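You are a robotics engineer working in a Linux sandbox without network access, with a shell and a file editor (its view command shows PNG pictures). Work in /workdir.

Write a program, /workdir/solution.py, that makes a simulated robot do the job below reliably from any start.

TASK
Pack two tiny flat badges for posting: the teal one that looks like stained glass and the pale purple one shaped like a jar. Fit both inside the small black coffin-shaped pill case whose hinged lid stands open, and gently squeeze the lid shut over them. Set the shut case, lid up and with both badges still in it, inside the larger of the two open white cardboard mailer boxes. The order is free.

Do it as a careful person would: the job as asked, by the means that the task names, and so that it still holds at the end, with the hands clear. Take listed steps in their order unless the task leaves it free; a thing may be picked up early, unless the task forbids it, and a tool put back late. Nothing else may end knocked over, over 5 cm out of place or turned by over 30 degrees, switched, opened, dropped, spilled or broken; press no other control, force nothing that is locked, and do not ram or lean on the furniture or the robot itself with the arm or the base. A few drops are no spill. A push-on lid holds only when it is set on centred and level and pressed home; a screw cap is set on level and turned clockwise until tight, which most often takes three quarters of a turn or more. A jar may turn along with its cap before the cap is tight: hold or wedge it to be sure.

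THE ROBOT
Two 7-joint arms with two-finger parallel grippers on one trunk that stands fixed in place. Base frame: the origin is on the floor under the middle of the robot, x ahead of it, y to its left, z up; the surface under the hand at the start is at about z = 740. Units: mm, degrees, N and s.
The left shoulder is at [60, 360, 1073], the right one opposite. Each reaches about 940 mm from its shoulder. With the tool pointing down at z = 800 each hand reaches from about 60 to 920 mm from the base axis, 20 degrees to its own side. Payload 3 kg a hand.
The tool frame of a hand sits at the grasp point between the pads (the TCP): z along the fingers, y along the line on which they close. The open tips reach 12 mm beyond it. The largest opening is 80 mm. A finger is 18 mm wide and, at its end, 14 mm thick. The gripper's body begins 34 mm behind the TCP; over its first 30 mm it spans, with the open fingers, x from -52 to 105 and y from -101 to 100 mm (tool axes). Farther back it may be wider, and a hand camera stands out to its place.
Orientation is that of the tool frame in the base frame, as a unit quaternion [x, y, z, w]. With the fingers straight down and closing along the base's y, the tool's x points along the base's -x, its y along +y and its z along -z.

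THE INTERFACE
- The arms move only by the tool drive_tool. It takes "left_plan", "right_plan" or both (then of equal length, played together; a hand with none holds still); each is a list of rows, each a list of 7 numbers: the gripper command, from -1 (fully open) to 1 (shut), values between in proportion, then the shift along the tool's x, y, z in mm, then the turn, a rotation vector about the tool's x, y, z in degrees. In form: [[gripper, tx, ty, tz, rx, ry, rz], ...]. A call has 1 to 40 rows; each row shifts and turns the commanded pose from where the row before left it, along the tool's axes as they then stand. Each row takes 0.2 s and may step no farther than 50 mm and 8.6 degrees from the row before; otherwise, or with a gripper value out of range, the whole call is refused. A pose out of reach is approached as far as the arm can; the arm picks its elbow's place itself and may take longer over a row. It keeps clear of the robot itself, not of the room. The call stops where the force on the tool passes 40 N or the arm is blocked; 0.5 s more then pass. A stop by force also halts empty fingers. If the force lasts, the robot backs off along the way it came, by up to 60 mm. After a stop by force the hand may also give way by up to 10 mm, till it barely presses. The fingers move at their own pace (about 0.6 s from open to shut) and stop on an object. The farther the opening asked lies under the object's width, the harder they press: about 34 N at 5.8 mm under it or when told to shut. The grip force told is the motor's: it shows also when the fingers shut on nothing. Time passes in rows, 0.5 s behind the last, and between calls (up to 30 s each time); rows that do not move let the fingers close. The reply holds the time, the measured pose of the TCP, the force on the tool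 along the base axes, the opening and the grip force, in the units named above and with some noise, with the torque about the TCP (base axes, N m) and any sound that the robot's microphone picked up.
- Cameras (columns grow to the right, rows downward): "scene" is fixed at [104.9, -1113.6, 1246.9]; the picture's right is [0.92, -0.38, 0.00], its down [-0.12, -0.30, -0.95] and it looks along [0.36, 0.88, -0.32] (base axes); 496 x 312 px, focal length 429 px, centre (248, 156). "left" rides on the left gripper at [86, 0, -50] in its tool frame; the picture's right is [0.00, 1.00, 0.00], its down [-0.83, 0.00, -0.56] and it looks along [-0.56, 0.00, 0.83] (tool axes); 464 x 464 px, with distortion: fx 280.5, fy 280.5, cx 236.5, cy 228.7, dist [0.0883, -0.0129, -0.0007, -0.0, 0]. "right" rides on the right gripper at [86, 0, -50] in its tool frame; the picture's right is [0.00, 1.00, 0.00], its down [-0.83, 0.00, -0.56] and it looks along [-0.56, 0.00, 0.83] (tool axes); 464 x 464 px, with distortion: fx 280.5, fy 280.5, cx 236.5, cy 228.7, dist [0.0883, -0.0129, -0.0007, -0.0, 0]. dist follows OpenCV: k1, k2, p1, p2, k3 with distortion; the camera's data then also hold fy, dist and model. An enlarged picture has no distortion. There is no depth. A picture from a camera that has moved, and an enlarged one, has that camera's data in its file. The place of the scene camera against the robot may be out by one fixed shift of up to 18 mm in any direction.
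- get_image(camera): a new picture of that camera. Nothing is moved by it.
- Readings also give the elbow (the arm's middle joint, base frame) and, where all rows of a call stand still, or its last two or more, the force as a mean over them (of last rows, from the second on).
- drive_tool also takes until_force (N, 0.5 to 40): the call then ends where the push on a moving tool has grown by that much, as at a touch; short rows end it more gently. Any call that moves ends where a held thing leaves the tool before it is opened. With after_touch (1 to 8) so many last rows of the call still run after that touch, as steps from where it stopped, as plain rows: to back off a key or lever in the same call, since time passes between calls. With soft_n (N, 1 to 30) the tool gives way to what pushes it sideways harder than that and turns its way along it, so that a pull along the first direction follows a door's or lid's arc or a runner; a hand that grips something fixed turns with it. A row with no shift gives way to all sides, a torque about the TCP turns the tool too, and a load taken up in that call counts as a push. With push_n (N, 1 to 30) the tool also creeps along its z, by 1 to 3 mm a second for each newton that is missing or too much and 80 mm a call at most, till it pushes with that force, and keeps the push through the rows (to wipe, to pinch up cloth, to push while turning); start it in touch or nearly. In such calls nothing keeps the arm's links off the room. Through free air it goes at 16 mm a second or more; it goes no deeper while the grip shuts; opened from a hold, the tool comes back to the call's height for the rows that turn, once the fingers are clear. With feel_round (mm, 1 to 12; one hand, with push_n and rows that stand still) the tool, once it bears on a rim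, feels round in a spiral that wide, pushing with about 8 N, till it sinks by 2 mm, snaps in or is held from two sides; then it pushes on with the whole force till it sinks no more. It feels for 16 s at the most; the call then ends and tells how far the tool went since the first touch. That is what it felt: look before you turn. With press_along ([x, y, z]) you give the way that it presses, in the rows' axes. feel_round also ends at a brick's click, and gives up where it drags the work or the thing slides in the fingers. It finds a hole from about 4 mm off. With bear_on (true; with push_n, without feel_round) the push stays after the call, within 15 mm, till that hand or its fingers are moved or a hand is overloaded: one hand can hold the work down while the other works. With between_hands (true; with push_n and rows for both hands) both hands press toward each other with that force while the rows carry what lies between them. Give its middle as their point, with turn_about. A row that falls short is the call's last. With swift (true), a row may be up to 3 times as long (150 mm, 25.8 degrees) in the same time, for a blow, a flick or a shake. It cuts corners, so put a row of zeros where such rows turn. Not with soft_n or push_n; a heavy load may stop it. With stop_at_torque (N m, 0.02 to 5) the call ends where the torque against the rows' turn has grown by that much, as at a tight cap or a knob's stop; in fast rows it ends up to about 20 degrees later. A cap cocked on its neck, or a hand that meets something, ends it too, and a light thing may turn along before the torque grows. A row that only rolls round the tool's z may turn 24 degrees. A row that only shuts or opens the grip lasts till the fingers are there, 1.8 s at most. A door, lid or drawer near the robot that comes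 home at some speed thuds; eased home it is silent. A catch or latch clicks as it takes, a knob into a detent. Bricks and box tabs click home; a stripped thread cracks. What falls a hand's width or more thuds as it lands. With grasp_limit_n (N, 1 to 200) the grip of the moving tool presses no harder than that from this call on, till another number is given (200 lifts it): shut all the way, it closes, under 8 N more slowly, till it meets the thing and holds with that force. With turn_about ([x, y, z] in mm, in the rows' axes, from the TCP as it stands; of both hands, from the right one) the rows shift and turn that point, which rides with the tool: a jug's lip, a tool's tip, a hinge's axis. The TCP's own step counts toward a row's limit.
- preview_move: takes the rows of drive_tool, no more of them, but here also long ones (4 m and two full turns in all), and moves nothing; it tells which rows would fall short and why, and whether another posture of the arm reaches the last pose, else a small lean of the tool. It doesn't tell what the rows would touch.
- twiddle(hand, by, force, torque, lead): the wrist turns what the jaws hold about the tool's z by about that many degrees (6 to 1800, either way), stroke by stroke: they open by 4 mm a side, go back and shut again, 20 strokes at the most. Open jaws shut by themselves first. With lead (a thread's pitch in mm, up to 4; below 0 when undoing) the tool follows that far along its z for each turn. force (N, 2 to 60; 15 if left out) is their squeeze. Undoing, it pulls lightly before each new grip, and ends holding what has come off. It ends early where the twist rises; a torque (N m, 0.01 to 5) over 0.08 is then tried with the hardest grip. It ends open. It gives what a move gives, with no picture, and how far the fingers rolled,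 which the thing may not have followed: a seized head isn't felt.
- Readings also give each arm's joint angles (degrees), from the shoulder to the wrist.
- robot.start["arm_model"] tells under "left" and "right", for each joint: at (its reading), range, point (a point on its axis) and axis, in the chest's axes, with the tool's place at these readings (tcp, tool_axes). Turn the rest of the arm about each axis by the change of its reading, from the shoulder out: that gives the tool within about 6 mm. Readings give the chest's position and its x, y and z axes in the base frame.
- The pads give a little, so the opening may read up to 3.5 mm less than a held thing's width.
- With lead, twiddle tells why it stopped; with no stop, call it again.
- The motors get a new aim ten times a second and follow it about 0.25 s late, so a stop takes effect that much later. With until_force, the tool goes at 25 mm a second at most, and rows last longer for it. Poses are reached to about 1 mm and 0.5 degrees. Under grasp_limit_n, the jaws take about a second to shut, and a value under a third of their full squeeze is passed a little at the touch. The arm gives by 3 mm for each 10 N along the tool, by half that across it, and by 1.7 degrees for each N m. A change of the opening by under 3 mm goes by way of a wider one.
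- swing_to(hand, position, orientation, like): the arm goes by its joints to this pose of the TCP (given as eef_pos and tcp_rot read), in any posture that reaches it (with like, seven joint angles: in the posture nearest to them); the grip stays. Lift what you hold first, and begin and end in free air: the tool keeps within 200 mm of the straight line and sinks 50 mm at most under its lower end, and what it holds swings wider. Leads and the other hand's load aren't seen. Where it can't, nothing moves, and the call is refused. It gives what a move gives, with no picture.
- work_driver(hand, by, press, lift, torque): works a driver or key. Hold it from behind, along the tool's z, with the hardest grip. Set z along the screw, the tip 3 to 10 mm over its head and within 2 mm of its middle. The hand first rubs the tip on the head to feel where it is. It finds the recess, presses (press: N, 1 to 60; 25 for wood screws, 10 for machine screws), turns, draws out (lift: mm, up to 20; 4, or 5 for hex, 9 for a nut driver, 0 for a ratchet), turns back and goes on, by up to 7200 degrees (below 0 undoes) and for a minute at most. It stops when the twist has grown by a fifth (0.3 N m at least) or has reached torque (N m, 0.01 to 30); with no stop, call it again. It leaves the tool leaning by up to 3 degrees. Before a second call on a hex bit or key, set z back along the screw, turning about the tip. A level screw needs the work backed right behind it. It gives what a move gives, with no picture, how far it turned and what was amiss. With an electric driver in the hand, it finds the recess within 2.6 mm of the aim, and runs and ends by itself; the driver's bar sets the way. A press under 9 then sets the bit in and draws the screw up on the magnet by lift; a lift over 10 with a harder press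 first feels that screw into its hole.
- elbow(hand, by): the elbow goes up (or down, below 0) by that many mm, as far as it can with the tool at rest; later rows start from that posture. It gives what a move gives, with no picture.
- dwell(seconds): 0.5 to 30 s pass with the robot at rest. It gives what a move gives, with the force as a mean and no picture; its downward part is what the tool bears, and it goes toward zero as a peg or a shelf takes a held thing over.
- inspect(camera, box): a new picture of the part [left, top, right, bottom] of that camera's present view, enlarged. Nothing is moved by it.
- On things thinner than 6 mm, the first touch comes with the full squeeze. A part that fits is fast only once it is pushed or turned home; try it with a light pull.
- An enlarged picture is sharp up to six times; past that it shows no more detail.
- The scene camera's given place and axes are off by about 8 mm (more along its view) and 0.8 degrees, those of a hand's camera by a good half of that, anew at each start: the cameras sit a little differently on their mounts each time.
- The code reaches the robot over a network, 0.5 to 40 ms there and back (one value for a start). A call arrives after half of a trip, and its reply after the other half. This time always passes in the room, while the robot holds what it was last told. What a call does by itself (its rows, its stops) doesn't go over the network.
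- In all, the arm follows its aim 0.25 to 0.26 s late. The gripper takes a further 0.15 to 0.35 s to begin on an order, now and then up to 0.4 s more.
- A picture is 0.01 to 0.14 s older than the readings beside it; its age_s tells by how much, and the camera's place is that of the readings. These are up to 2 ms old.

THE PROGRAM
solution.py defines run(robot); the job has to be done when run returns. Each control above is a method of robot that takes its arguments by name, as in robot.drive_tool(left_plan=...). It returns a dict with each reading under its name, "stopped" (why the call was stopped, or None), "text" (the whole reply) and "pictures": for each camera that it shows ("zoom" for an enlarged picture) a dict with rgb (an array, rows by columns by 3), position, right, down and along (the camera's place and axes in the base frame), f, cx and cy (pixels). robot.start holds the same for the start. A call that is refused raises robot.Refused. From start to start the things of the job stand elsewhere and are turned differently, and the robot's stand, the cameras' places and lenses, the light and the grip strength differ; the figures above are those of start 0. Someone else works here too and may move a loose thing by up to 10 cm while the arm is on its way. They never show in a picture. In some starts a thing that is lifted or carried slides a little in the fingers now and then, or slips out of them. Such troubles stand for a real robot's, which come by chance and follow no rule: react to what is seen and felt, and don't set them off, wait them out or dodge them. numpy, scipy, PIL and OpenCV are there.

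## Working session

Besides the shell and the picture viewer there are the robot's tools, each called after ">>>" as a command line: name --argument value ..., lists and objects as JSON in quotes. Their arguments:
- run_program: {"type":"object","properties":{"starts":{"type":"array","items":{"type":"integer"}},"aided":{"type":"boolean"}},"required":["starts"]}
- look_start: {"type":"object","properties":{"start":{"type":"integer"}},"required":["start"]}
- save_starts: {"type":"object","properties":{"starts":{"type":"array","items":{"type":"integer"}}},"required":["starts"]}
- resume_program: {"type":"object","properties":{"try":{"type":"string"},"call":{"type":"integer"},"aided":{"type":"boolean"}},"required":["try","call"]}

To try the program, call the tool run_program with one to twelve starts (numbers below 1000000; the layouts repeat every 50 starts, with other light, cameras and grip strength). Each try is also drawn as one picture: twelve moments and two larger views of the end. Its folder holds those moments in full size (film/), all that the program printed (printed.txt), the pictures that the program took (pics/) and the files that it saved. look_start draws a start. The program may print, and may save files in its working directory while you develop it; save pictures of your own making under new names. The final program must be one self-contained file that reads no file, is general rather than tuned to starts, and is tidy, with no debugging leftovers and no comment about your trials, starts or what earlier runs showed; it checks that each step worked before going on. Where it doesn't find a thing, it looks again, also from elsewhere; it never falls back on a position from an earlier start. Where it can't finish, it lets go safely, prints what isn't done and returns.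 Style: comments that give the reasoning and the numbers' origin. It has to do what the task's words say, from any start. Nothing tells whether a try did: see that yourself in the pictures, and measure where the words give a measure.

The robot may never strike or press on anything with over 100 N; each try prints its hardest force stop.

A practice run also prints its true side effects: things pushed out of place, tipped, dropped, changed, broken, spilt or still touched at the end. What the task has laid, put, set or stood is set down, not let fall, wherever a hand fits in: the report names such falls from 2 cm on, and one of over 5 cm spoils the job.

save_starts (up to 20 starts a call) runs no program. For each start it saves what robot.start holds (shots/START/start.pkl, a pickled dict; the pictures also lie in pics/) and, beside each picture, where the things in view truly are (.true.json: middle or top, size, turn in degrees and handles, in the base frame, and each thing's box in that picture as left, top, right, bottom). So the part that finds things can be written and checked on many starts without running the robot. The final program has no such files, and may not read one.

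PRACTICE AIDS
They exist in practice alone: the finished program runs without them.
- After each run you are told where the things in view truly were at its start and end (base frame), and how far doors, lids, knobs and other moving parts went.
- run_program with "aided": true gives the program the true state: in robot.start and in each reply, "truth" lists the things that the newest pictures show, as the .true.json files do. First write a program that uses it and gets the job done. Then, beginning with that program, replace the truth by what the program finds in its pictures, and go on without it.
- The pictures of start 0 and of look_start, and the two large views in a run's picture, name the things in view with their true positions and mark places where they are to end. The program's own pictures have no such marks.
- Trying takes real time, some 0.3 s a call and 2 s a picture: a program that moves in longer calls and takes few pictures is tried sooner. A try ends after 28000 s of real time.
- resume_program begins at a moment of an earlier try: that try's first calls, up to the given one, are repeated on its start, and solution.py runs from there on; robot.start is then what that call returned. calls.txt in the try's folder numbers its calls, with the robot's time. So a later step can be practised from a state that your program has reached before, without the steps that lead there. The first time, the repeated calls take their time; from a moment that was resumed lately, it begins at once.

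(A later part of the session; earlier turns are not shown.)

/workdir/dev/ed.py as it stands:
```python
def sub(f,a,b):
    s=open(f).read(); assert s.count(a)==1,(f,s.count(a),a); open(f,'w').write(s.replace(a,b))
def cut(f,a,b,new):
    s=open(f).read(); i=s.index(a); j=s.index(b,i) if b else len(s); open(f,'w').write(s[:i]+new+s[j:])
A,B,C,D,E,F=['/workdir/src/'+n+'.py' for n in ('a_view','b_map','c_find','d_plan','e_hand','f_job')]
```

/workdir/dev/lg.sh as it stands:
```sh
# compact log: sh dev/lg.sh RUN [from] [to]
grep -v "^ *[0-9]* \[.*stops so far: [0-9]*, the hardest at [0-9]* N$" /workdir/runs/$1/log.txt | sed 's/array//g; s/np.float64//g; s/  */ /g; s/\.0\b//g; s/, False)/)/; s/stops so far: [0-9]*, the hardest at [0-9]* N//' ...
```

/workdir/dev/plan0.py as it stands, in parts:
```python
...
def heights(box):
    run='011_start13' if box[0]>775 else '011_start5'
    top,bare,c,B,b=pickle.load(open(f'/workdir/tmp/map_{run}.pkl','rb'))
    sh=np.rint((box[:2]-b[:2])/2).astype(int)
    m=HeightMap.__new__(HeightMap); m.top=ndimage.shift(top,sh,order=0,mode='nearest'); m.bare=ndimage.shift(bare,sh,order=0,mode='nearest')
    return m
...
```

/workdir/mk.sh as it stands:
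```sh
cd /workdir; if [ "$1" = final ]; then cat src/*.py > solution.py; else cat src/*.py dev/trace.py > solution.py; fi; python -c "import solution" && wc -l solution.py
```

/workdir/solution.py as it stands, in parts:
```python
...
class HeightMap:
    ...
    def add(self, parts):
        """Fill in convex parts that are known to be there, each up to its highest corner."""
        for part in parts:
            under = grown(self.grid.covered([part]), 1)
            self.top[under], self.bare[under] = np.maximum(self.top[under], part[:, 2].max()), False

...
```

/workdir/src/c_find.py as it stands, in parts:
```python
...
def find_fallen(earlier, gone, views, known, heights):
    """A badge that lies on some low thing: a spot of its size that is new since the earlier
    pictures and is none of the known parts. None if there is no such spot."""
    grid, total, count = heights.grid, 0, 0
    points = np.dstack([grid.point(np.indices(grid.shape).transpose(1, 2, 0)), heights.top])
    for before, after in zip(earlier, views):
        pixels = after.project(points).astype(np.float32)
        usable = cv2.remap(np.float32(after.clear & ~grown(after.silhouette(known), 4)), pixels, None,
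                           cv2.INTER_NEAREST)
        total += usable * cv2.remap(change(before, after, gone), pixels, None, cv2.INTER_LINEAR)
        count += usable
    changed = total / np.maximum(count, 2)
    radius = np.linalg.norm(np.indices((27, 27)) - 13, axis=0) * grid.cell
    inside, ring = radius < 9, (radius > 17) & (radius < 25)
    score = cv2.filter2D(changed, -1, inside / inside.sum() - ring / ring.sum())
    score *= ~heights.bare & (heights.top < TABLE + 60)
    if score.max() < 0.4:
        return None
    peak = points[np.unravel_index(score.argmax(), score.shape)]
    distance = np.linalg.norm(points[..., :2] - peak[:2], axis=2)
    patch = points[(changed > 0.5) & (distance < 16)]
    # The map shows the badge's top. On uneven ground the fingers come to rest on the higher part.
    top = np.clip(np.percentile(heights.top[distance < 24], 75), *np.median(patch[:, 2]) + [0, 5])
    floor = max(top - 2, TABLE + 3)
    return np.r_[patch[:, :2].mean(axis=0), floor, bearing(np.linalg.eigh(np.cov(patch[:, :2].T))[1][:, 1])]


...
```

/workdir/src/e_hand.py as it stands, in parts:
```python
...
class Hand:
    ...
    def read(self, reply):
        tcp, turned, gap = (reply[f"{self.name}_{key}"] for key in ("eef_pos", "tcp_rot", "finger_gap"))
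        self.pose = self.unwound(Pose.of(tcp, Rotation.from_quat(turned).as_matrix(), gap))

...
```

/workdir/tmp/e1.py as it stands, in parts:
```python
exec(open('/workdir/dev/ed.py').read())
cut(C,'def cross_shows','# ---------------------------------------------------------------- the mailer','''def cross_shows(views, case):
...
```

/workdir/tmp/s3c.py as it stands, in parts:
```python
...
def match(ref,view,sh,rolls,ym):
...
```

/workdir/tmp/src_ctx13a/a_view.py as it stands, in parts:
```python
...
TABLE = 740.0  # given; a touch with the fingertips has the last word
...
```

>>> run_program --starts '[390,398,41,43,394,47]'

```text
start 390: the program ran to its end; ended at 673 s after 410 calls; force stops 0; side effects: none; picture: runs/043_start390/film.png
truly, at the start (base frame, mm): stained glass badge middle [371.0, -190.0, 741.0], turned 11.0 degrees; hinged pill case middle [599.0, 66.0, 748.0], turned 161.0 degrees; skull jar badge middle [405.0, -159.0, 741.0], turned -121.0 degrees; pill case lid middle [629.0, 56.0, 772.0], turned to 115.0 degrees (shut 0.0, open 115.0); large white mailer box top [750.0, -211.0, 762.0], turned -132.0 degrees; right dust flap of the large white mailer box middle [687.0, -277.0, 844.0], turned to 125.0 degrees (shut 0.0, open 200.0); lid of the large white mailer box middle [672.0, -140.0, 817.0], turned to 192.4 degrees (shut 0.0, open 205.0); left dust flap of the large white mailer box middle [804.0, -149.0, 848.0], turned to 96.0 degrees (shut 0.0, open 200.0); skeleton leg middle [592.0, 286.0, 753.0], turned to 9.3 degrees (shut -45.0, open 45.0); skeleton leg middle [588.0, 311.0, 754.0], turned to -15.0 degrees (shut -45.0, open 45.0); tuck of the brown mailer box middle [845.0, -384.0,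 884.0], turned to 78.0 degrees (shut 0.0, open 90.0); jointed skeleton toy middle [651.0, 325.0, 774.0], turned -90.0 degrees; tuck of the large white mailer box middle [628.0, -100.0, 806.0], turned to 86.0 degrees (shut 0.0, open 90.0); coffin box lid middle [459.0, 348.0, 782.0], turned -90.0 degrees; sealed tube of pins middle [636.0, 217.0, 756.0], turned -65.0 degrees; rag doll charm middle [542.0, 303.0, 747.0], turned -90.0 degrees
truly, at the end (base frame, mm): hinged pill case middle [754.0, -203.0, 770.0], turned 154.0 degrees; pill case lid middle [754.0, -205.0, 781.0], turned to -0.0 degrees (shut 0.0, open 115.0); coffin box lid middle [459.0, 348.0, 782.0], turned -90.0 degrees; printed zip pouch middle [455.0, 506.0, 756.0], its own corners [[398.0, 591.0, 753.0], [370.0, 430.0, 754.0], [548.0, 401.0, 759.0], [557.0, 633.0, 757.0]], 97% lying open; cat keychain middle [451.0, -598.0, 742.0], turned -90.0 degrees; key ring middle [504.0, -606.0, 742.0], turned to 0.0 degrees (shut -80.0, open 80.0); coffin box middle [459.0, 348.0, 759.0], turned -90.0 degrees; skeleton sock middle [467.0, 619.0, 747.0], its own corners [[399.0, 647.0, 741.0], [344.0, 517.0, 738.0], [629.0, 602.0, 747.0], [641.0, 670.0, 742.0]], 100% lying open; back long flap of the tall grey carton middle [672.0, 736.0, 976.0], turned to 91.0 degrees (shut 0.0, open 200.0); ghost earrings on card middle [435.0, 293.0, 747.0], turned -90.0 degrees; postage stamp badge middle [550.0, -500.0, 741.0], turned -90.0 degrees; oval ghost plaque middle [470.0, -800.0, 742.0], turned -90.0 degrees; skeleton hand on backing card middle [613.0, 514.0, 743.0], turned -90.0 degrees; potion bottle ornament middle [597.0, 378.0, 748.0], turned -90.0 degrees; potion bottle ornament middle [603.0,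 394.0, 744.0], turned -90.0 degrees; right end flap of the tall grey carton middle [560.0, 836.0, 971.0], turned to 100.0 degrees (shut 0.0, open 200.0)
truly, parts that move: pill case lid turns from 0 (shut) to 115 (open) degrees: 115 at the start, 0 to 115 on the way, -0 at the end; right dust flap of the large white mailer box turns from 0 (shut) to 200 (open) degrees: 125 at the start, 125 to 125 on the way, 125 at the end; lid of the large white mailer box turns from 0 (shut) to 205 (open) degrees: 192.4 at the start, 192.4 to 192.8 on the way, 192.8 at the end; left dust flap of the large white mailer box turns from 0 (shut) to 200 (open) degrees: 96 at the start, 96 to 96 on the way, 96 at the end; skeleton leg turns from -45 (shut) to 45 (open) degrees: 9.3 at the start, 9.3 to 9.3 on the way, 9.3 at the end; skeleton leg turns from -45 (shut) to 45 (open) degrees: -15 at the start, -15 to -15 on the way, -15 at the end; tuck of the brown mailer box turns from 0 (shut) to 90 (open) degrees: 78 at the start, 78 to 78 on the way, 78 at the end; tuck of the large white mailer box turns from 0 (shut) to 90 (open) degrees: 86 at the start, 86 to 86 on the way, 86 at the end
Setback: the teal badge slipped out of the fingers.
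Setback: the jar badge slipped out of the fingers.
Setback: the jar badge slipped out of the fingers.
Setback: the teal badge does not show in the case.
The teal badge shows nowhere else, so it lies in the case, hidden or face down.
Setback: the pill case is not where it was.
Done.

start 398: the program ran to its end; ended at 472 s after 285 calls; force stops 0; side effects: none; picture: runs/043_start398/film.png
truly, at the start (base frame, mm): stained glass badge middle [389.0, -186.0, 741.0], turned 108.0 degrees; hinged pill case middle [574.0, 169.0, 748.0], turned -23.0 degrees; pill case lid middle [545.0, 180.0, 772.0], turned to 115.0 degrees (shut 0.0, open 115.0); large white mailer box top [750.0, -111.0, 762.0], turned -132.0 degrees; right dust flap of the large white mailer box middle [687.0, -177.0, 844.0], turned to 125.0 degrees (shut 0.0, open 200.0); heart box lid middle [420.0, 131.0, 786.0], turned -90.0 degrees; spider pen middle [456.0, 302.0, 747.0], turned -95.0 degrees; bookmark middle [485.0, 273.0, 745.0], turned -90.0 degrees; pen button middle [529.0, 297.0, 746.0], slid to -0.0 (shut 0.0, open 5.0); feather page marker middle [451.0, 287.0, 743.0], turned -90.0 degrees; key ring middle [448.0, 240.0, 742.0], turned to -0.1 degrees (shut -80.0, open 80.0); feather page marker middle [452.0, 284.0, 742.0], turned -90.0 degrees; feather page marker middle [454.0, 279.0, 741.0], turned -90.0 degrees; sticky note pack middle [460.0, 346.0, 744.0], turned -90.0 degrees; skull charm middle [521.0, 334.0, 743.0], turned -90.0 degrees; tuck of the brown mailer box middle [845.0, -284.0, 884.0], turned to 78.0 degrees (shut 0.0, open 90.0)
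truly, at the end (base frame, mm): hinged pill case middle [755.0, -114.0, 770.0], turned -25.0 degrees; pill case lid middle [755.0, -112.0, 781.0], turned to -0.0 degrees (shut 0.0, open 115.0); coffin box lid middle [459.0, 448.0, 782.0], turned -90.0 degrees; coffin box middle [459.0, 448.0, 759.0], turned -90.0 degrees; ghost earrings on card middle [435.0, 393.0, 747.0], turned -90.0 degrees; oval ghost plaque middle [470.0, -700.0, 742.0], turned -90.0 degrees; printed zip pouch middle [455.0, 606.0, 756.0], its own corners [[398.0, 691.0, 753.0], [370.0, 530.0, 754.0], [548.0, 501.0, 759.0], [557.0, 733.0, 757.0]], 97% lying open; cat keychain middle [451.0, -498.0, 742.0], turned -90.0 degrees; sticky note pack middle [460.0, 346.0, 744.0], turned -90.0 degrees; rag doll charm middle [542.0, 403.0, 747.0], turned -90.0 degrees; key ring middle [504.0, -506.0, 742.0], turned to 0.0 degrees (shut -80.0, open 80.0); skeleton leg middle [588.0, 411.0, 754.0], turned to -15.0 degrees (shut -45.0, open 45.0); potion bottle ornament middle [597.0, 478.0, 748.0], turned -90.0 degrees; zombie charm middle [537.0, 364.0, 741.0], turned -90.0 degrees; spider pen middle [456.0, 302.0, 747.0], turned -95.0 degrees; skull charm middle [521.0, 334.0, 743.0], turned -90.0 degrees
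truly, parts that move: pill case lid turns from 0 (shut) to 115 (open) degrees: 115 at the start, -0 to 115 on the way, -0 at the end; right dust flap of the large white mailer box turns from 0 (shut) to 200 (open) degrees: 125 at the start, 125 to 125 on the way, 125 at the end; pen button slides from 0 (shut) to 5 (open) mm: -0 at the start, -0 to -0 on the way, -0 at the end; key ring turns from -80 (shut) to 80 (open) degrees: -0.1 at the start, -0.1 to 0 on the way, 0 at the end; tuck of the brown mailer box turns from 0 (shut) to 90 (open) degrees: 78 at the start, 78 to 78 on the way, 78 at the end; skeleton leg turns from -45 (shut) to 45 (open) degrees: -15 at the start, -15 to -15 on the way, -15 at the end; tuck of the large white mailer box turns from 0 (shut) to 90 (open) degrees: 86 at the start, 86 to 86 on the way, 86 at the end; lid of the large white mailer box turns from 0 (shut) to 205 (open) degrees: 192.4 at the start, 192.4 to 192.6 on the way, 192.6 at the end
Setback: the teal badge slipped out of the fingers.
Setback: the jar badge slipped out of the fingers.
Done.

start 41: the program ran to its end; ended at 596 s after 363 calls; force stops 0; side effects: none; picture: runs/043_start41/film.png
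truly, at the start (base frame, mm): stained glass badge middle [528.0, -334.0, 741.0], turned 38.0 degrees; hinged pill case middle [658.0, 149.0, 748.0], turned 159.0 degrees; skull jar badge middle [412.0, -90.0, 741.0], turned -159.0 degrees; pill case lid middle [687.0, 138.0, 772.0], turned to 115.0 degrees (shut 0.0, open 115.0); large white mailer box top [750.0, -161.0, 762.0], turned -132.0 degrees; right dust flap of the large white mailer box middle [687.0, -227.0, 844.0], turned to 125.0 degrees (shut 0.0, open 200.0); lid of the large white mailer box middle [672.0, -90.0, 817.0], turned to 192.4 degrees (shut 0.0, open 205.0); tuck of the large white mailer box middle [628.0, -50.0, 806.0], turned to 86.0 degrees (shut 0.0, open 90.0); coffin box lid middle [459.0, 398.0, 782.0], turned -90.0 degrees; small coffin box lid middle [685.0, -389.0, 772.0], turned -90.0 degrees; pen button middle [529.0, 247.0, 746.0], slid to -0.0 (shut 0.0, open 5.0); skull charm middle [521.0, 284.0, 743.0], turned -90.0 degrees; spider pen middle [456.0, 252.0, 747.0], turned -95.0 degrees; sticky note pack middle [460.0, 296.0, 744.0], turned -90.0 degrees; skeleton leg middle [592.0, 336.0, 753.0], turned to 9.3 degrees (shut -45.0, open 45.0); rag doll charm middle [542.0, 353.0, 747.0], turned -90.0 degrees
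truly, at the end (base frame, mm): stained glass badge middle [745.0, -155.0, 766.0], turned 131.0 degrees; hinged pill case middle [747.0, -151.0, 770.0], turned 153.0 degrees; pill case lid middle [748.0, -153.0, 781.0], turned to -0.0 degrees (shut 0.0, open 115.0); coffin box lid middle [459.0, 398.0, 782.0], turned -90.0 degrees; printed zip pouch middle [455.0, 556.0, 756.0], its own corners [[398.0, 641.0, 753.0], [370.0, 480.0, 754.0], [548.0, 451.0, 759.0], [557.0, 683.0, 757.0]], 97% lying open; coffin box middle [459.0, 398.0, 759.0], turned -90.0 degrees; cat keychain middle [451.0, -548.0, 742.0], turned -90.0 degrees; key ring middle [504.0, -556.0, 742.0], turned to 0.0 degrees (shut -80.0, open 80.0); ghost earrings on card middle [435.0, 343.0, 747.0], turned -90.0 degrees; oval ghost plaque middle [470.0, -750.0, 742.0], turned -90.0 degrees; rag doll charm middle [542.0, 353.0, 747.0], turned -90.0 degrees; potion bottle ornament middle [597.0, 428.0, 748.0], turned -90.0 degrees; potion bottle ornament middle [603.0, 444.0, 744.0], turned -90.0 degrees; sticky note pack middle [460.0, 296.0, 744.0], turned -90.0 degrees; skeleton leg middle [588.0, 361.0, 754.0], turned to -15.0 degrees (shut -45.0, open 45.0); skeleton sock middle [467.0, 669.0, 747.0], its own corners [[399.0, 697.0, 741.0], [344.0, 567.0, 738.0], [629.0, 652.0, 747.0], [641.0, 720.0, 742.0]], 100% lying open
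truly, parts that move: pill case lid turns from 0 (shut) to 115 (open) degrees: 115 at the start, 0 to 115 on the way, -0 at the end; right dust flap of the large white mailer box turns from 0 (shut) to 200 (open) degrees: 125 at the start, 125 to 125 on the way, 125 at the end; lid of the large white mailer box turns from 0 (shut) to 205 (open) degrees: 192.4 at the start, 192.4 to 192.8 on the way, 192.8 at the end; tuck of the large white mailer box turns from 0 (shut) to 90 (open) degrees: 86 at the start, 86 to 86 on the way, 86 at the end; pen button slides from 0 (shut) to 5 (open) mm: -0 at the start, -0 to -0 on the way, -0 at the end; skeleton leg turns from -45 (shut) to 45 (open) degrees: 9.3 at the start, -15 to 9.3 on the way, -15 at the end; skeleton leg turns from -45 (shut) to 45 (open) degrees: 9.3 at the start, 9.3 to 9.3 on the way, 9.3 at the end; skeleton leg turns from -45 (shut) to 45 (open) degrees: -15 at the start, -15 to -15 on the way, -15 at the end
Setback: the teal badge slipped out of the fingers.
Setback: the jar badge slipped out of the fingers.
Setback: the jar badge slipped out of the fingers.
Done.

start 43: the program ran to its end; ended at 525 s after 317 calls; force stops 0; side effects: none; picture: runs/043_start43/film.png
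truly, at the start (base frame, mm): stained glass badge middle [360.0, -276.0, 741.0], turned 170.0 degrees; hinged pill case middle [558.0, 122.0, 748.0], turned -49.0 degrees; skull jar badge middle [346.0, -20.0, 741.0], turned -72.0 degrees; pill case lid middle [536.0, 145.0, 772.0], turned to 115.0 degrees (shut 0.0, open 115.0); large white mailer box top [700.0, -161.0, 762.0], turned -132.0 degrees; right dust flap of the large white mailer box middle [637.0, -227.0, 844.0], turned to 125.0 degrees (shut 0.0, open 200.0); jointed skeleton toy middle [601.0, 375.0, 774.0], turned -90.0 degrees; plush bat middle [677.0, 236.0, 793.0]; tuck of the brown mailer box middle [795.0, -334.0, 884.0], turned to 78.0 degrees (shut 0.0, open 90.0); skeleton arm middle [600.0, 325.0, 753.0], turned to 0.8 degrees (shut -45.0, open 45.0); skeleton arm middle [597.0, 401.0, 756.0], turned to 0.0 degrees (shut -45.0, open 45.0); hooded figurine middle [753.0, 432.0, 814.0], turned -90.0 degrees; skeleton leg middle [542.0, 336.0, 753.0], turned to 9.3 degrees (shut -45.0, open 45.0); skeleton leg middle [538.0, 361.0, 754.0], turned to -15.0 degrees (shut -45.0, open 45.0); sealed tube of pins middle [586.0, 267.0, 756.0], turned -65.0 degrees; wrapped planner middle [617.0, 327.0, 746.0], turned -90.0 degrees
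truly, at the end (base frame, mm): stained glass badge middle [710.0, -152.0, 766.0], turned -28.0 degrees; hinged pill case middle [708.0, -160.0, 770.0], turned -27.0 degrees; skull jar badge middle [724.0, -138.0, 766.0], turned 147.0 degrees; pill case lid middle [708.0, -158.0, 781.0], turned to -0.0 degrees (shut 0.0, open 115.0); coffin box lid middle [409.0, 398.0, 782.0], turned -90.0 degrees; printed zip pouch middle [405.0, 556.0, 756.0], its own corners [[348.0, 641.0, 753.0], [320.0, 480.0, 754.0], [498.0, 451.0, 759.0], [507.0, 683.0, 757.0]], 97% lying open; coffin box middle [409.0, 398.0, 759.0], turned -90.0 degrees; key ring middle [454.0, -556.0, 742.0], turned to 0.0 degrees (shut -80.0, open 80.0); cat keychain middle [401.0, -548.0, 742.0], turned -90.0 degrees; potion bottle ornament middle [547.0, 428.0, 748.0], turned -90.0 degrees; oval ghost plaque middle [420.0, -750.0, 742.0], turned -90.0 degrees; ghost earrings on card middle [385.0, 343.0, 747.0], turned -90.0 degrees; potion bottle ornament middle [553.0, 444.0, 744.0], turned -90.0 degrees; rag doll charm middle [492.0, 353.0, 747.0], turned -90.0 degrees; skeleton leg middle [538.0, 361.0, 754.0], turned to -15.0 degrees (shut -45.0, open 45.0); potion bottle ornament middle [585.0, 432.0, 746.0], turned -90.0 degrees
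truly, parts that move: pill case lid turns from 0 (shut) to 115 (open) degrees: 115 at the start, 0 to 115 on the way, -0 at the end; right dust flap of the large white mailer box turns from 0 (shut) to 200 (open) degrees: 125 at the start, 125 to 125 on the way, 125 at the end; tuck of the brown mailer box turns from 0 (shut) to 90 (open) degrees: 78 at the start, 78 to 78 on the way, 78 at the end; skeleton arm turns from -45 (shut) to 45 (open) degrees: 0.8 at the start, 0.8 to 0.8 on the way, 0.8 at the end; skeleton arm turns from -45 (shut) to 45 (open) degrees: 0 at the start, 0 to 0 on the way, 0 at the end; skeleton leg turns from -45 (shut) to 45 (open) degrees: 9.3 at the start, 9.3 to 9.3 on the way, 9.3 at the end; skeleton leg turns from -45 (shut) to 45 (open) degrees: -15 at the start, -15 to -15 on the way, -15 at the end; skeleton leg turns from -45 (shut) to 45 (open) degrees: -15 at the start, -15 to 9.3 on the way, -15 at the end
Setback: the teal badge slipped out of the fingers.
Setback: the teal badge has slid in the fingers.
Setback: the jar badge slipped out of the fingers.
Done.

start 394: the program ran to its end; ended at 518 s after 315 calls; force stops 0; side effects: none; picture: runs/043_start394/film.png
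truly, at the start (base frame, mm): stained glass badge middle [448.0, -324.0, 741.0], turned -95.0 degrees; hinged pill case middle [583.0, 39.0, 748.0], turned -114.0 degrees; skull jar badge middle [377.0, -156.0, 741.0], turned 57.0 degrees; pill case lid middle [595.0, 68.0, 772.0], turned to 115.0 degrees (shut 0.0, open 115.0); large white mailer box top [750.0, -211.0, 762.0], turned -132.0 degrees; right dust flap of the large white mailer box middle [687.0, -277.0, 844.0], turned to 125.0 degrees (shut 0.0, open 200.0); plush bat middle [727.0, 186.0, 793.0]; sealed tube of pins middle [636.0, 217.0, 756.0], turned -65.0 degrees; string doll middle [658.0, 185.0, 752.0], turned -90.0 degrees; lid of the large white mailer box middle [672.0, -140.0, 817.0], turned to 192.4 degrees (shut 0.0, open 205.0); tuck of the large white mailer box middle [628.0, -100.0, 806.0], turned to 86.0 degrees (shut 0.0, open 90.0); skeleton arm middle [650.0, 275.0, 753.0], turned to 0.8 degrees (shut -45.0, open 45.0); jointed skeleton toy middle [651.0, 325.0, 774.0], turned -90.0 degrees; melting skull figurine middle [793.0, 36.0, 800.0], turned -90.0 degrees; rose skull figurine middle [826.0, 297.0, 792.0], turned -90.0 degrees; wrapped planner middle [667.0, 277.0, 746.0], turned -90.0 degrees
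truly, at the end (base frame, mm): hinged pill case middle [758.0, -205.0, 770.0], turned -30.0 degrees; pill case lid middle [758.0, -203.0, 781.0], turned to -0.0 degrees (shut 0.0, open 115.0); coffin box lid middle [459.0, 348.0, 782.0], turned -90.0 degrees; printed zip pouch middle [455.0, 506.0, 756.0], its own corners [[398.0, 591.0, 753.0], [370.0, 430.0, 754.0], [548.0, 401.0, 759.0], [557.0, 633.0, 757.0]], 97% lying open; cat keychain middle [451.0, -598.0, 742.0], turned -90.0 degrees; key ring middle [504.0, -606.0, 742.0], turned to 0.0 degrees (shut -80.0, open 80.0); coffin box middle [459.0, 348.0, 759.0], turned -90.0 degrees; skeleton sock middle [467.0, 619.0, 747.0], its own corners [[399.0, 647.0, 741.0], [344.0, 517.0, 738.0], [629.0, 602.0, 747.0], [641.0, 670.0, 742.0]], 100% lying open; back long flap of the tall grey carton middle [672.0, 736.0, 976.0], turned to 91.0 degrees (shut 0.0, open 200.0); ghost earrings on card middle [435.0, 293.0, 747.0], turned -90.0 degrees; postage stamp badge middle [550.0, -500.0, 741.0], turned -90.0 degrees; oval ghost plaque middle [470.0, -800.0, 742.0], turned -90.0 degrees; skeleton hand on backing card middle [613.0, 514.0, 743.0], turned -90.0 degrees; potion bottle ornament middle [597.0, 378.0, 748.0], turned -90.0 degrees; potion bottle ornament middle [603.0, 394.0, 744.0], turned -90.0 degrees; rag doll charm middle [542.0, 303.0, 747.0], turned -90.0 degrees
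truly, parts that move: pill case lid turns from 0 (shut) to 115 (open) degrees: 115 at the start, 0 to 115 on the way, -0 at the end; right dust flap of the large white mailer box turns from 0 (shut) to 200 (open) degrees: 125 at the start, 125 to 125 on the way, 125 at the end; lid of the large white mailer box turns from 0 (shut) to 205 (open) degrees: 192.4 at the start, 192.4 to 192.5 on the way, 192.5 at the end; tuck of the large white mailer box turns from 0 (shut) to 90 (open) degrees: 86 at the start, 86 to 86 on the way, 86 at the end; skeleton arm turns from -45 (shut) to 45 (open) degrees: 0.8 at the start, 0.8 to 0.8 on the way, 0.8 at the end; skeleton leg turns from -45 (shut) to 45 (open) degrees: 9.3 at the start, 9.3 to 9.3 on the way, 9.3 at the end; key ring turns from -80 (shut) to 80 (open) degrees: 0 at the start, -0.1 to 0 on the way, 0 at the end; back long flap of the tall grey carton turns from 0 (shut) to 200 (open) degrees: 91 at the start, 91 to 91 on the way, 91 at the end
Setback: the teal badge slipped out of the fingers.
Setback: the jar badge slipped out of the fingers.
Done.

start 47: the program ran to its end; ended at 496 s after 298 calls; force stops 0; side effects: none; picture: runs/043_start47/film.png
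truly, at the start (base frame, mm): stained glass badge middle [419.0, -57.0, 741.0], turned -34.0 degrees; hinged pill case middle [654.0, 122.0, 748.0], turned 154.0 degrees; pill case lid middle [682.0, 109.0, 772.0], turned to 115.0 degrees (shut 0.0, open 115.0); large white mailer box top [750.0, -161.0, 762.0], turned -132.0 degrees; right dust flap of the large white mailer box middle [687.0, -227.0, 844.0], turned to 125.0 degrees (shut 0.0, open 200.0); lid of the large white mailer box middle [672.0, -90.0, 817.0], turned to 192.4 degrees (shut 0.0, open 205.0); tuck of the large white mailer box middle [628.0, -50.0, 806.0], turned to 86.0 degrees (shut 0.0, open 90.0); spider pen middle [456.0, 252.0, 747.0], turned -95.0 degrees; coffin box lid middle [459.0, 398.0, 782.0], turned -90.0 degrees; bookmark middle [485.0, 223.0, 745.0], turned -90.0 degrees; feather page marker middle [451.0, 237.0, 743.0], turned -90.0 degrees; sticky note pack middle [460.0, 296.0, 744.0], turned -90.0 degrees; feather page marker middle [452.0, 234.0, 742.0], turned -90.0 degrees; feather page marker middle [454.0, 229.0, 741.0], turned -90.0 degrees; heart box lid middle [420.0, 81.0, 786.0], turned -90.0 degrees; key ring middle [448.0, 190.0, 742.0], turned to -0.1 degrees (shut -80.0, open 80.0)
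truly, at the end (base frame, mm): stained glass badge middle [754.0, -157.0, 766.0], turned 156.0 degrees; hinged pill case middle [756.0, -155.0, 770.0], turned 154.0 degrees; pill case lid middle [757.0, -157.0, 781.0], turned to -0.0 degrees (shut 0.0, open 115.0); coffin box lid middle [459.0, 398.0, 782.0], turned -90.0 degrees; printed zip pouch middle [455.0, 556.0, 756.0], its own corners [[398.0, 641.0, 753.0], [370.0, 480.0, 754.0], [548.0, 451.0, 759.0], [557.0, 683.0, 757.0]], 97% lying open; coffin box middle [459.0, 398.0, 759.0], turned -90.0 degrees; cat keychain middle [451.0, -548.0, 742.0], turned -90.0 degrees; key ring middle [504.0, -556.0, 742.0], turned to 0.0 degrees (shut -80.0, open 80.0); ghost earrings on card middle [435.0, 343.0, 747.0], turned -90.0 degrees; oval ghost plaque middle [470.0, -750.0, 742.0], turned -90.0 degrees; rag doll charm middle [542.0, 353.0, 747.0], turned -90.0 degrees; potion bottle ornament middle [597.0, 428.0, 748.0], turned -90.0 degrees; potion bottle ornament middle [603.0, 444.0, 744.0], turned -90.0 degrees; sticky note pack middle [460.0, 296.0, 744.0], turned -90.0 degrees; skeleton leg middle [588.0, 361.0, 754.0], turned to -15.0 degrees (shut -45.0, open 45.0); skeleton sock middle [467.0, 669.0, 747.0], its own corners [[399.0, 697.0, 741.0], [344.0, 567.0, 738.0], [629.0, 652.0, 747.0], [641.0, 720.0, 742.0]], 100% lying open
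truly, parts that move: pill case lid turns from 0 (shut) to 115 (open) degrees: 115 at the start, -0 to 115 on the way, -0 at the end; right dust flap of the large white mailer box turns from 0 (shut) to 200 (open) degrees: 125 at the start, 125 to 125 on the way, 125 at the end; lid of the large white mailer box turns from 0 (shut) to 205 (open) degrees: 192.4 at the start, 192.4 to 193.9 on the way, 193.9 at the end; tuck of the large white mailer box turns from 0 (shut) to 90 (open) degrees: 86 at the start, 86 to 86 on the way, 86 at the end; key ring turns from -80 (shut) to 80 (open) degrees: -0.1 at the start, -0.1 to 0 on the way, 0 at the end; skeleton leg turns from -45 (shut) to 45 (open) degrees: -15 at the start, -15 to 9.3 on the way, -15 at the end; left dust flap of the large white mailer box turns from 0 (shut) to 200 (open) degrees: 96 at the start, 96 to 96 on the way, 96 at the end; pen button slides from 0 (shut) to 5 (open) mm: -0 at the start, -0 to -0 on the way, -0 at the end
Setback: the teal badge slipped out of the fingers.
Setback: the jar badge slipped out of the fingers.
Done.
```

```bash
cd /workdir && sh dev/lg.sh 043_start390 | grep -v "level\|touch" | cut -c1-170; for s in 398 41 43 394 47; do echo == $s; grep -h "drop\|fallen\|  way -\?[0-9]\|put_down\|!!" runs/043_start$s/log.txt | cut -c1-150; done; python3 dev/ver.py 043
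```

```text
#0 survey
 [601.4 65. 740. 154.2 115. ] {'teal badge': ([ 371. , -189.9, 740. , 7.5]), 'jar badge': ([ 405.4, -158.3, 740. , 40.1])} [ 750.8 -209.8 760.6 47.7]
 drag ('left', 180, 0, 0, 6, ([601.4, 65. , 740. , 118.2, 115. ]), ([2., 0.]))
#50 slide_case left
 53 sight pill case [600.4 65.3 740. 154.1 115. ] 0.98 
 63 sight pill case [603.8 64.8 740. 120.1 115. ] 0.99 
#63 pick_badge teal badge right
 69 sight teal badge [ 369.7 -190.3 740. 7.5] 
 way 0 0 29
 grip [ 370.2 -190.1 752.2] 18.6
 slid 1.5
#### drop ('teal badge', -256.7196301193455, 1.5911637819847329, 806.7946392315642, 29.27081489640075, 0)
#82 look_round teal badge
 lies_in False 
 lies_in False 
 lies_in False 
 91 sight teal badge [ 469.7 -211.7 740. -82.7] 
#91 pick_badge jar badge right
 94 sight jar badge [ 404.6 -160.1 740. 40.1] 
 way 0 0 38
 grip [ 405.1 -160.5 752.4] 15.9
 slid 0.5
#### drop ('jar badge', -240.344224110853, 55.87508318818246, 814.4280392720507, -7.328981416138099, 0)
#107 look_round jar badge
 lies_in False 
 lies_in False 
 lies_in False 
 116 sight jar badge None 
#116 survey
 fallen [ 510.2 -153.1 763. 60.6]
 [604.3 64.1 740. 119.9 115. ] {'teal badge': ([ 469.8, -211.7, 740. , -82.1]), 'jar badge': ([ 510.2, -153.1, 763. , 60.6])} [ 750.8 -209.8 760.6 47.7]
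#163 pick_badge jar badge right
 way -15 0 38
 grip [ 509.6 -154.4 771.3] 16
 slid 3.5
#173 lay_badge right
 way right -2 0 0 26 17
 174 [510.7, -87.3, 825.9] 0 stopped in row 7 (right hand): the held thing left the tool; the commanded pose is now the measured one
 !! the jar badge slipped out of the fingers
#174 look_round jar badge
 lies_in False 
 lies_in False 
 lies_in False 
 183 sight jar badge None 
#183 survey
 fallen [ 499.6 -161.2 763. 52.6]
 [604.5 64.1 740. 119.9 115. ] {'teal badge': ([ 469.9, -211.6, 740. , -84.8]), 'jar badge': ([ 499.6, -161.2, 763. , 52.6])} [ 750.8 -209.8 760.6 47.7]
#230 pick_badge jar badge right
 way 0 0 38
 grip [ 499.6 -161. 771.6] 15.9
 slid 1.5
#240 lay_badge right
 way right -2 0 0 26 17
 243 sight pill case [604.9 65.1 740. 120.4 115. ] 0.86 
 slid None
 251 sight pill case [604.8 64.9 740. 120.1 115. ] 0.92 
 lies_in True 
 nudge ('right', 90, 0, 0, ([ 445.9, -219.6, 740. , -144.8]))
#251 nudge_badge teal badge right
#258 look_round teal badge
 lies_in False 
 lies_in False 
 lies_in False 
 267 sight teal badge [ 449.1 -218. 740. 40. ] 
#267 pick_badge teal badge right
 270 sight teal badge [ 448.7 -218.4 740. 40. ] 
 way -15 0 38
 grip [ 448.5 -218. 752.5] 19
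 slid -0.5
#278 lay_badge right
 way right -2 0 0 26 17
 281 sight pill case [604.6 64.9 740. 120.2 115. ] 0.9 
 slid 0
 289 sight pill case [604.7 64.9 740. 120.4 115. ] 0.86 
 lies_in False 
 !! the teal badge does not show in the case
#289 look_round teal badge
 lies_in False 
 lies_in False 
 lies_in False 
 301 sight teal badge None 
#301 survey
 fallen None
 [603.9 64. 740. 120. 115. ] {} [ 750.8 -209.8 760.6 47.7]
#348 squeeze_lid
 way right -85 0 25 80 32
 351 sight pill case [604.8 64.1 740. 120.3 115. ] 0.85 
 355 [598.6, 51.6, 773.4] 73 stopped in row 4 (right hand): the held thing left the tool; the commanded pose is now the measured one
 361 [588, 64.3, 767.3] 38.2 heard: click
 365 sight pill case [607.7 65. 740. 120.6 0. ] 0.79 
#365 lift_case
 way right 81 0 0 58 11
 368 sight pill case None 
 !! the pill case is not where it was
#368 look_round pill case
 in box False 
 in box False 
 in box False 
 380 sight pill case [607.9 65.1 740. 120.6 0. ] 0.83 
#380 lift_case
 way right -99 0 0 58 11
 386 sight pill case [607.6 65.2 740. 120.6 0. ] 0.89 
 grip [605. 60.3 762.4] 39.9
#392 stow_case right
 397 box (([ 751.2, -210.1, 759.5, 47.8]), (1))
 slid 3
 399 box (([ 750.9, -210.4, 760.8, 47.8]), (0.9629629629629629))
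 slid 3
 in box True 
== 398
   way 0 0 29
#### drop ('teal badge', -244.52290486917033, 51.01061543419678, 802.4120934589131, -27.280769031212557, 0)
   fallen [ 507.   -59.3  763.  -155.6]
   way 180 0 38
   way 0 0 38
#### drop ('jar badge', -249.26708300162107, 20.637280005454073, 801.7910179891556, 11.33804002891388, 0)
   fallen [501.5 -91.8 760.   79.3]
   way -15 0 38
== 41
   way 15 0 29
#### drop ('teal badge', -226.3725875565388, 45.16247285438975, 814.248546884578, 24.80153789999592, 0)
   fallen [ 524.2 -114.8  763.    71.9]
   way 15 0 38
#### drop ('jar badge', -254.4428795232704, 70.11209039219153, 800.6668790529255, -8.228101647850934, 0)
   fallen [496.2 -90.5 763.   52.3]
   fallen [ 524.2 -114.9  763.    72.3]
   way -105 -5 43
   !! the jar badge slipped out of the fingers
   fallen [496.2 -90.4 763.   55.9]
   way 15 0 38
   way -15 0 38
== 43
   way 0 0 38
#### drop ('teal badge', -250.5442219398686, 53.80006362532818, 809.916635200793, 5.677587439016648, 0)
   fallen [ 450.7 -105.4  763.    70.7]
   way -15 -5 38
   !! the teal badge has slid in the fingers
#150 put_down right
   way -15 0 38
   way 0 -5 29
#### drop ('jar badge', -231.29737260658692, 118.60717646756416, 796.9531450983253, -20.909378126339433, 0)
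   fallen [ 467.5  -43.1  760.  -138. ]
   way -15 5 38
== 394
   way 0 0 29
#### drop ('teal badge', -230.15286902081763, 84.28916933695938, 805.5024395031847, -40.000569709085994, 0)
   fallen [ 520.9 -124.6  763.  -172.8]
   way 180 0 38
   way 0 0 38
#### drop ('jar badge', -227.76213498553008, 113.08832248856794, 805.653435085763, 46.93136842363596, 0)
   way 0 0 38
== 47
   way -15 0 38
#### drop ('teal badge', -225.41891186599725, 9.247828333015203, 812.3407682707474, -2.3664395734314496, 0)
   fallen [ 525.1 -151.3  763.    56.9]
   way 180 0 38
   way 0 0 38
#### drop ('jar badge', -218.2571709226368, 49.07893635585317, 797.421166001381, 58.31313355968891, 0)
   fallen [ 532.9 -114.3  760.   129. ]
   way 195 -5 38
```

View /workdir/tmp/ver.png

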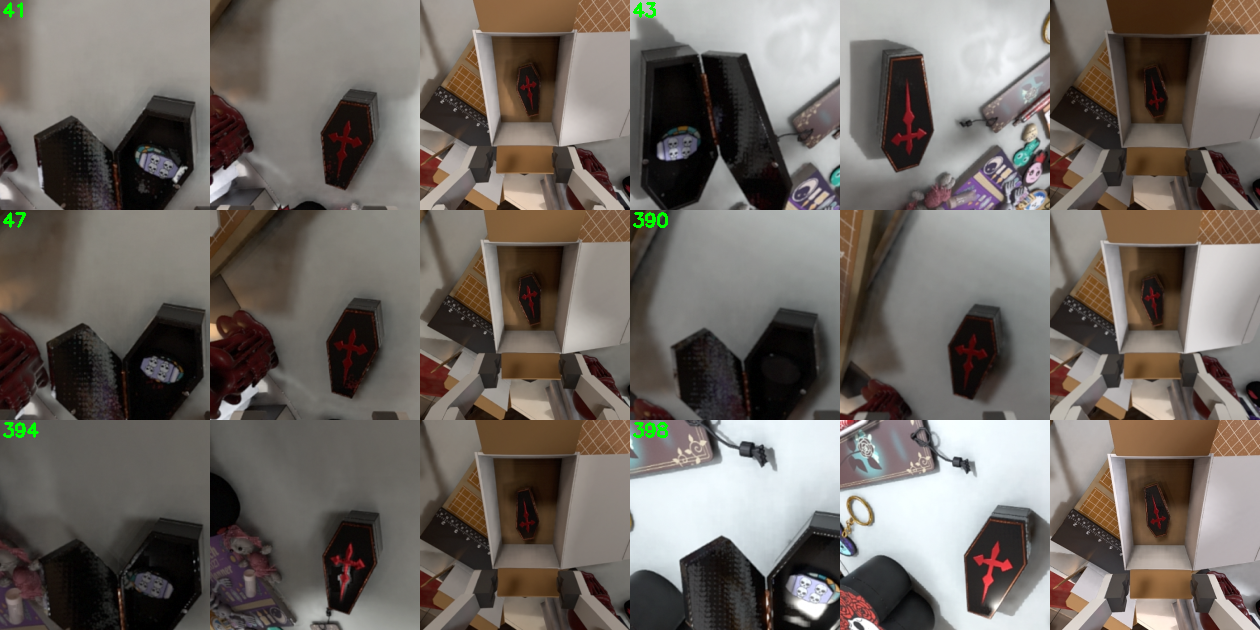

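```bash
cd /workdir && python3 - <<'EOF'
import glob,re
for f in sorted(glob.glob('runs/*/moves.txt')):
    L=open(f).read().split('\n')
    for i,l in enumerate(L):
        if 'left the tool' in l:
            m=re.match(r'(\d+) ([\d.]+) (\w) (\d+) \[(.*?)\] ([\d.]+) ([\d.]+)',l)
            if m and float(m[6])>=10:
                n=re.match(r'(\d+) ([\d.]+) (\w) (\d+) \[(.*?)\] ([\d.]+) ([\d.]+)',L[i+1]); p=re.match(r'(\d+) ([\d.]+) (\w) (\d+) \[(.*?)\] ([\d.]+) ([\d.]+)',L[i-1])
                print(f.split('/')[1],m[1],m[5],'gap',p and p[6],m[6],n and n[6],'force',p and p[7],m[7],n and n[7])
EOF
python3 - <<'EOF'
exec(open('/workdir/dev/ed.py').read())
sub(C,'''    # The map shows the badge's top. On uneven ground the fingers come to rest on the higher part.
    top = np.clip(np.percentile(heights.top[distance < 24], 75), *np.median(patch[:, 2]) + [0, 5])
    floor = max(top - 2, TABLE + 3)
''','''    # On uneven ground the fingers come to rest on the higher part, which the map puts a level too high.
    top = np.clip(np.percentile(heights.top[distance < 24], 75), *np.median(patch[:, 2]) + [0, 5])
    floor = max(top - 4, TABLE + 3)
''')
EOF
```

```text
013_start0 179 550.9, 136.7, 842.5 gap 18.6 10.7 80.1 force 6.4 0.0 0.1
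013_start0 241 545.4, 143.3, 774.2 gap 79.7 73.3 67.4 force 0.1 0.1 0.0
014_start16 195 581.8, 101.9, 773.7 gap 79.7 72.3 66.5 force 0.1 0.0 0.1
014_start38 131 645.9, 151.3, 774.4 gap 79.9 72.7 66.2 force 0.2 0.0 0.1
016_start55 168 535.5, 141.3, 836.4 gap 21.5 11.3 80.2 force 8.7 0.1 0.1
023_start105 134 516.2, 117.9, 773.7 gap 79.7 72.3 66.5 force 0.1 0.0 0.0
025_start161 117 566.9, 97.2, 773.0 gap 80.1 71.8 65.0 force 0.2 0.0 0.0
028_start171 115 551.4, 182.0, 771.9 gap 72.8 65.0 58.2 force 3.2 0.0 0.0
029_start179 128 597.8, 138.6, 773.7 gap 79.8 71.3 65.4 force 0.1 0.1 0.0
029_start184 205 601.1, 109.3, 771.4 gap 73.5 64.6 57.5 force 6.3 0.1 0.1
030_start225 119 606.7, 122.4, 786.6 gap 40.2 20.0 80.1 force 16.2 0.0 0.2
031_start187 225 589.1, 82.2, 772.3 gap 80.2 71.2 65.5 force 0.2 0.1 0.0
032_start300 101 557.0, 134.8, 773.4 gap 79.9 73.1 65.0 force 0.1 0.0 0.0
032_start304 154 511.3, 130.9, 773.8 gap 80.3 73.2 65.1 force 0.1 0.1 0.1
033_start322 196 695.2, -53.8, 886.8 gap 39.9 20.0 80.0 force 16.6 0.0 0.0
033_start323 119 624.6, 125.5, 775.1 gap 80.0 71.5 64.5 force 0.0 0.0 0.1
033_start324 154 597.1, 112.8, 774.0 gap 80.1 72.6 66.6 force 0.1 0.1 0.1
035_start358 175 617.0, 205.6, 771.7 gap 73.0 67.0 57.8 force 3.4 0.0 0.0
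035_start360 125 602.6, 67.9, 772.9 gap 79.4 74.7 65.0 force 1.1 0.2 0.0
037_start368 225 542.1, 6.1, 816.5 gap 39.9 16.0 79.7 force 16.6 0.2 0.1
037_start371 118 558.0, 172.5, 772.2 gap 73.1 65.2 58.2 force 2.9 0.1 0.1
040_start391 129 629.8, 120.0, 771.2 gap 72.6 66.6 63.3 force 5.9 0.0 0.1
040_start396 148 660.2, 83.6, 771.0 gap 73.8 64.6 57.5 force 6.4 0.1 0.0
041_start394 113 430.0, -150.4, 801.5 gap 23.4 14.3 0.0 force 8.7 1.3 3.4
043_start390 355 598.6, 51.6, 773.4 gap 79.6 73.0 65.1 force 0.1 0.1 0.1
```

```bash
cd /workdir && sh mk.sh final && awk 'length>110{print FILENAME": "FNR}' solution.py; python -m pyflakes solution.py 2>&1 | head; python3 - <<'EOF'
import re,ast
s=open('/workdir/solution.py').read()
t=ast.parse(s)
names=set()
for n in ast.walk(t):
    if isinstance(n,(ast.FunctionDef,ast.ClassDef)): names.add(n.name)
for n in t.body:
    if isinstance(n,ast.Assign):
        for x in ast.walk(n.targets[0]):
            if isinstance(x,ast.Name): names.add(x.id)
    if isinstance(n,(ast.Import,ast.ImportFrom)):
        for a in n.names: names.add((a.asname or a.name).split('.')[0])
print([n for n in names if len(re.findall(r'\b'+n+r'\b',s))<2])
print([l for l in s.split('\n') if re.search(r'\b(trial|run \d|start \d|debug|TODO|earlier run|open\(|pickle)\b',l)])
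EOF
sed -n 1,45p solution.py; cp solution.py tmp/solution_ctx13a.py
```

```text
1978 solution.py
python3.13: No module named pyflakes
[]
['        def misses(trial):', '            points = np.vstack(parts_at(trial))']
"""Pack two badges into the coffin pill case, shut it and set it into the large white mailer.

Both hand cameras first look the table over. Those pictures calibrate the cameras and give a
height map, against which every pose of a hand is checked. Each thing is measured again from
close by just before it is touched, and each step is checked before the next one begins.
Lengths are in mm, angles in degrees, forces in N.
"""
import copy
import itertools
from contextlib import suppress
from dataclasses import dataclass, replace
from functools import cached_property, lru_cache

import cv2
import numpy as np
from scipy import ndimage
from scipy.optimize import least_squares
from scipy.sparse.csgraph import dijkstra
from scipy.spatial import ConvexHull
from scipy.spatial.transform import Rotation

TABLE = 740.0  # given; a touch with the fingertips has the last word
UP = np.array([0.0, 0.0, 1.0])


class Stuck(Exception):
    """A step cannot be done as things stand; the text says why."""


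# ---------------------------------------------------------------- geometry


def turn(axis, degrees):
    return cv2.Rodrigues(np.radians(degrees) * np.eye(3)["xyz".index(axis)])[0]


def heading(yaw):
    return np.array([np.cos(np.radians(yaw)), np.sin(np.radians(yaw)), 0.0])


def bearing(vector):
    return float(np.degrees(np.arctan2(vector[1], vector[0])))


def wrapped(degrees, period=360.0):
```

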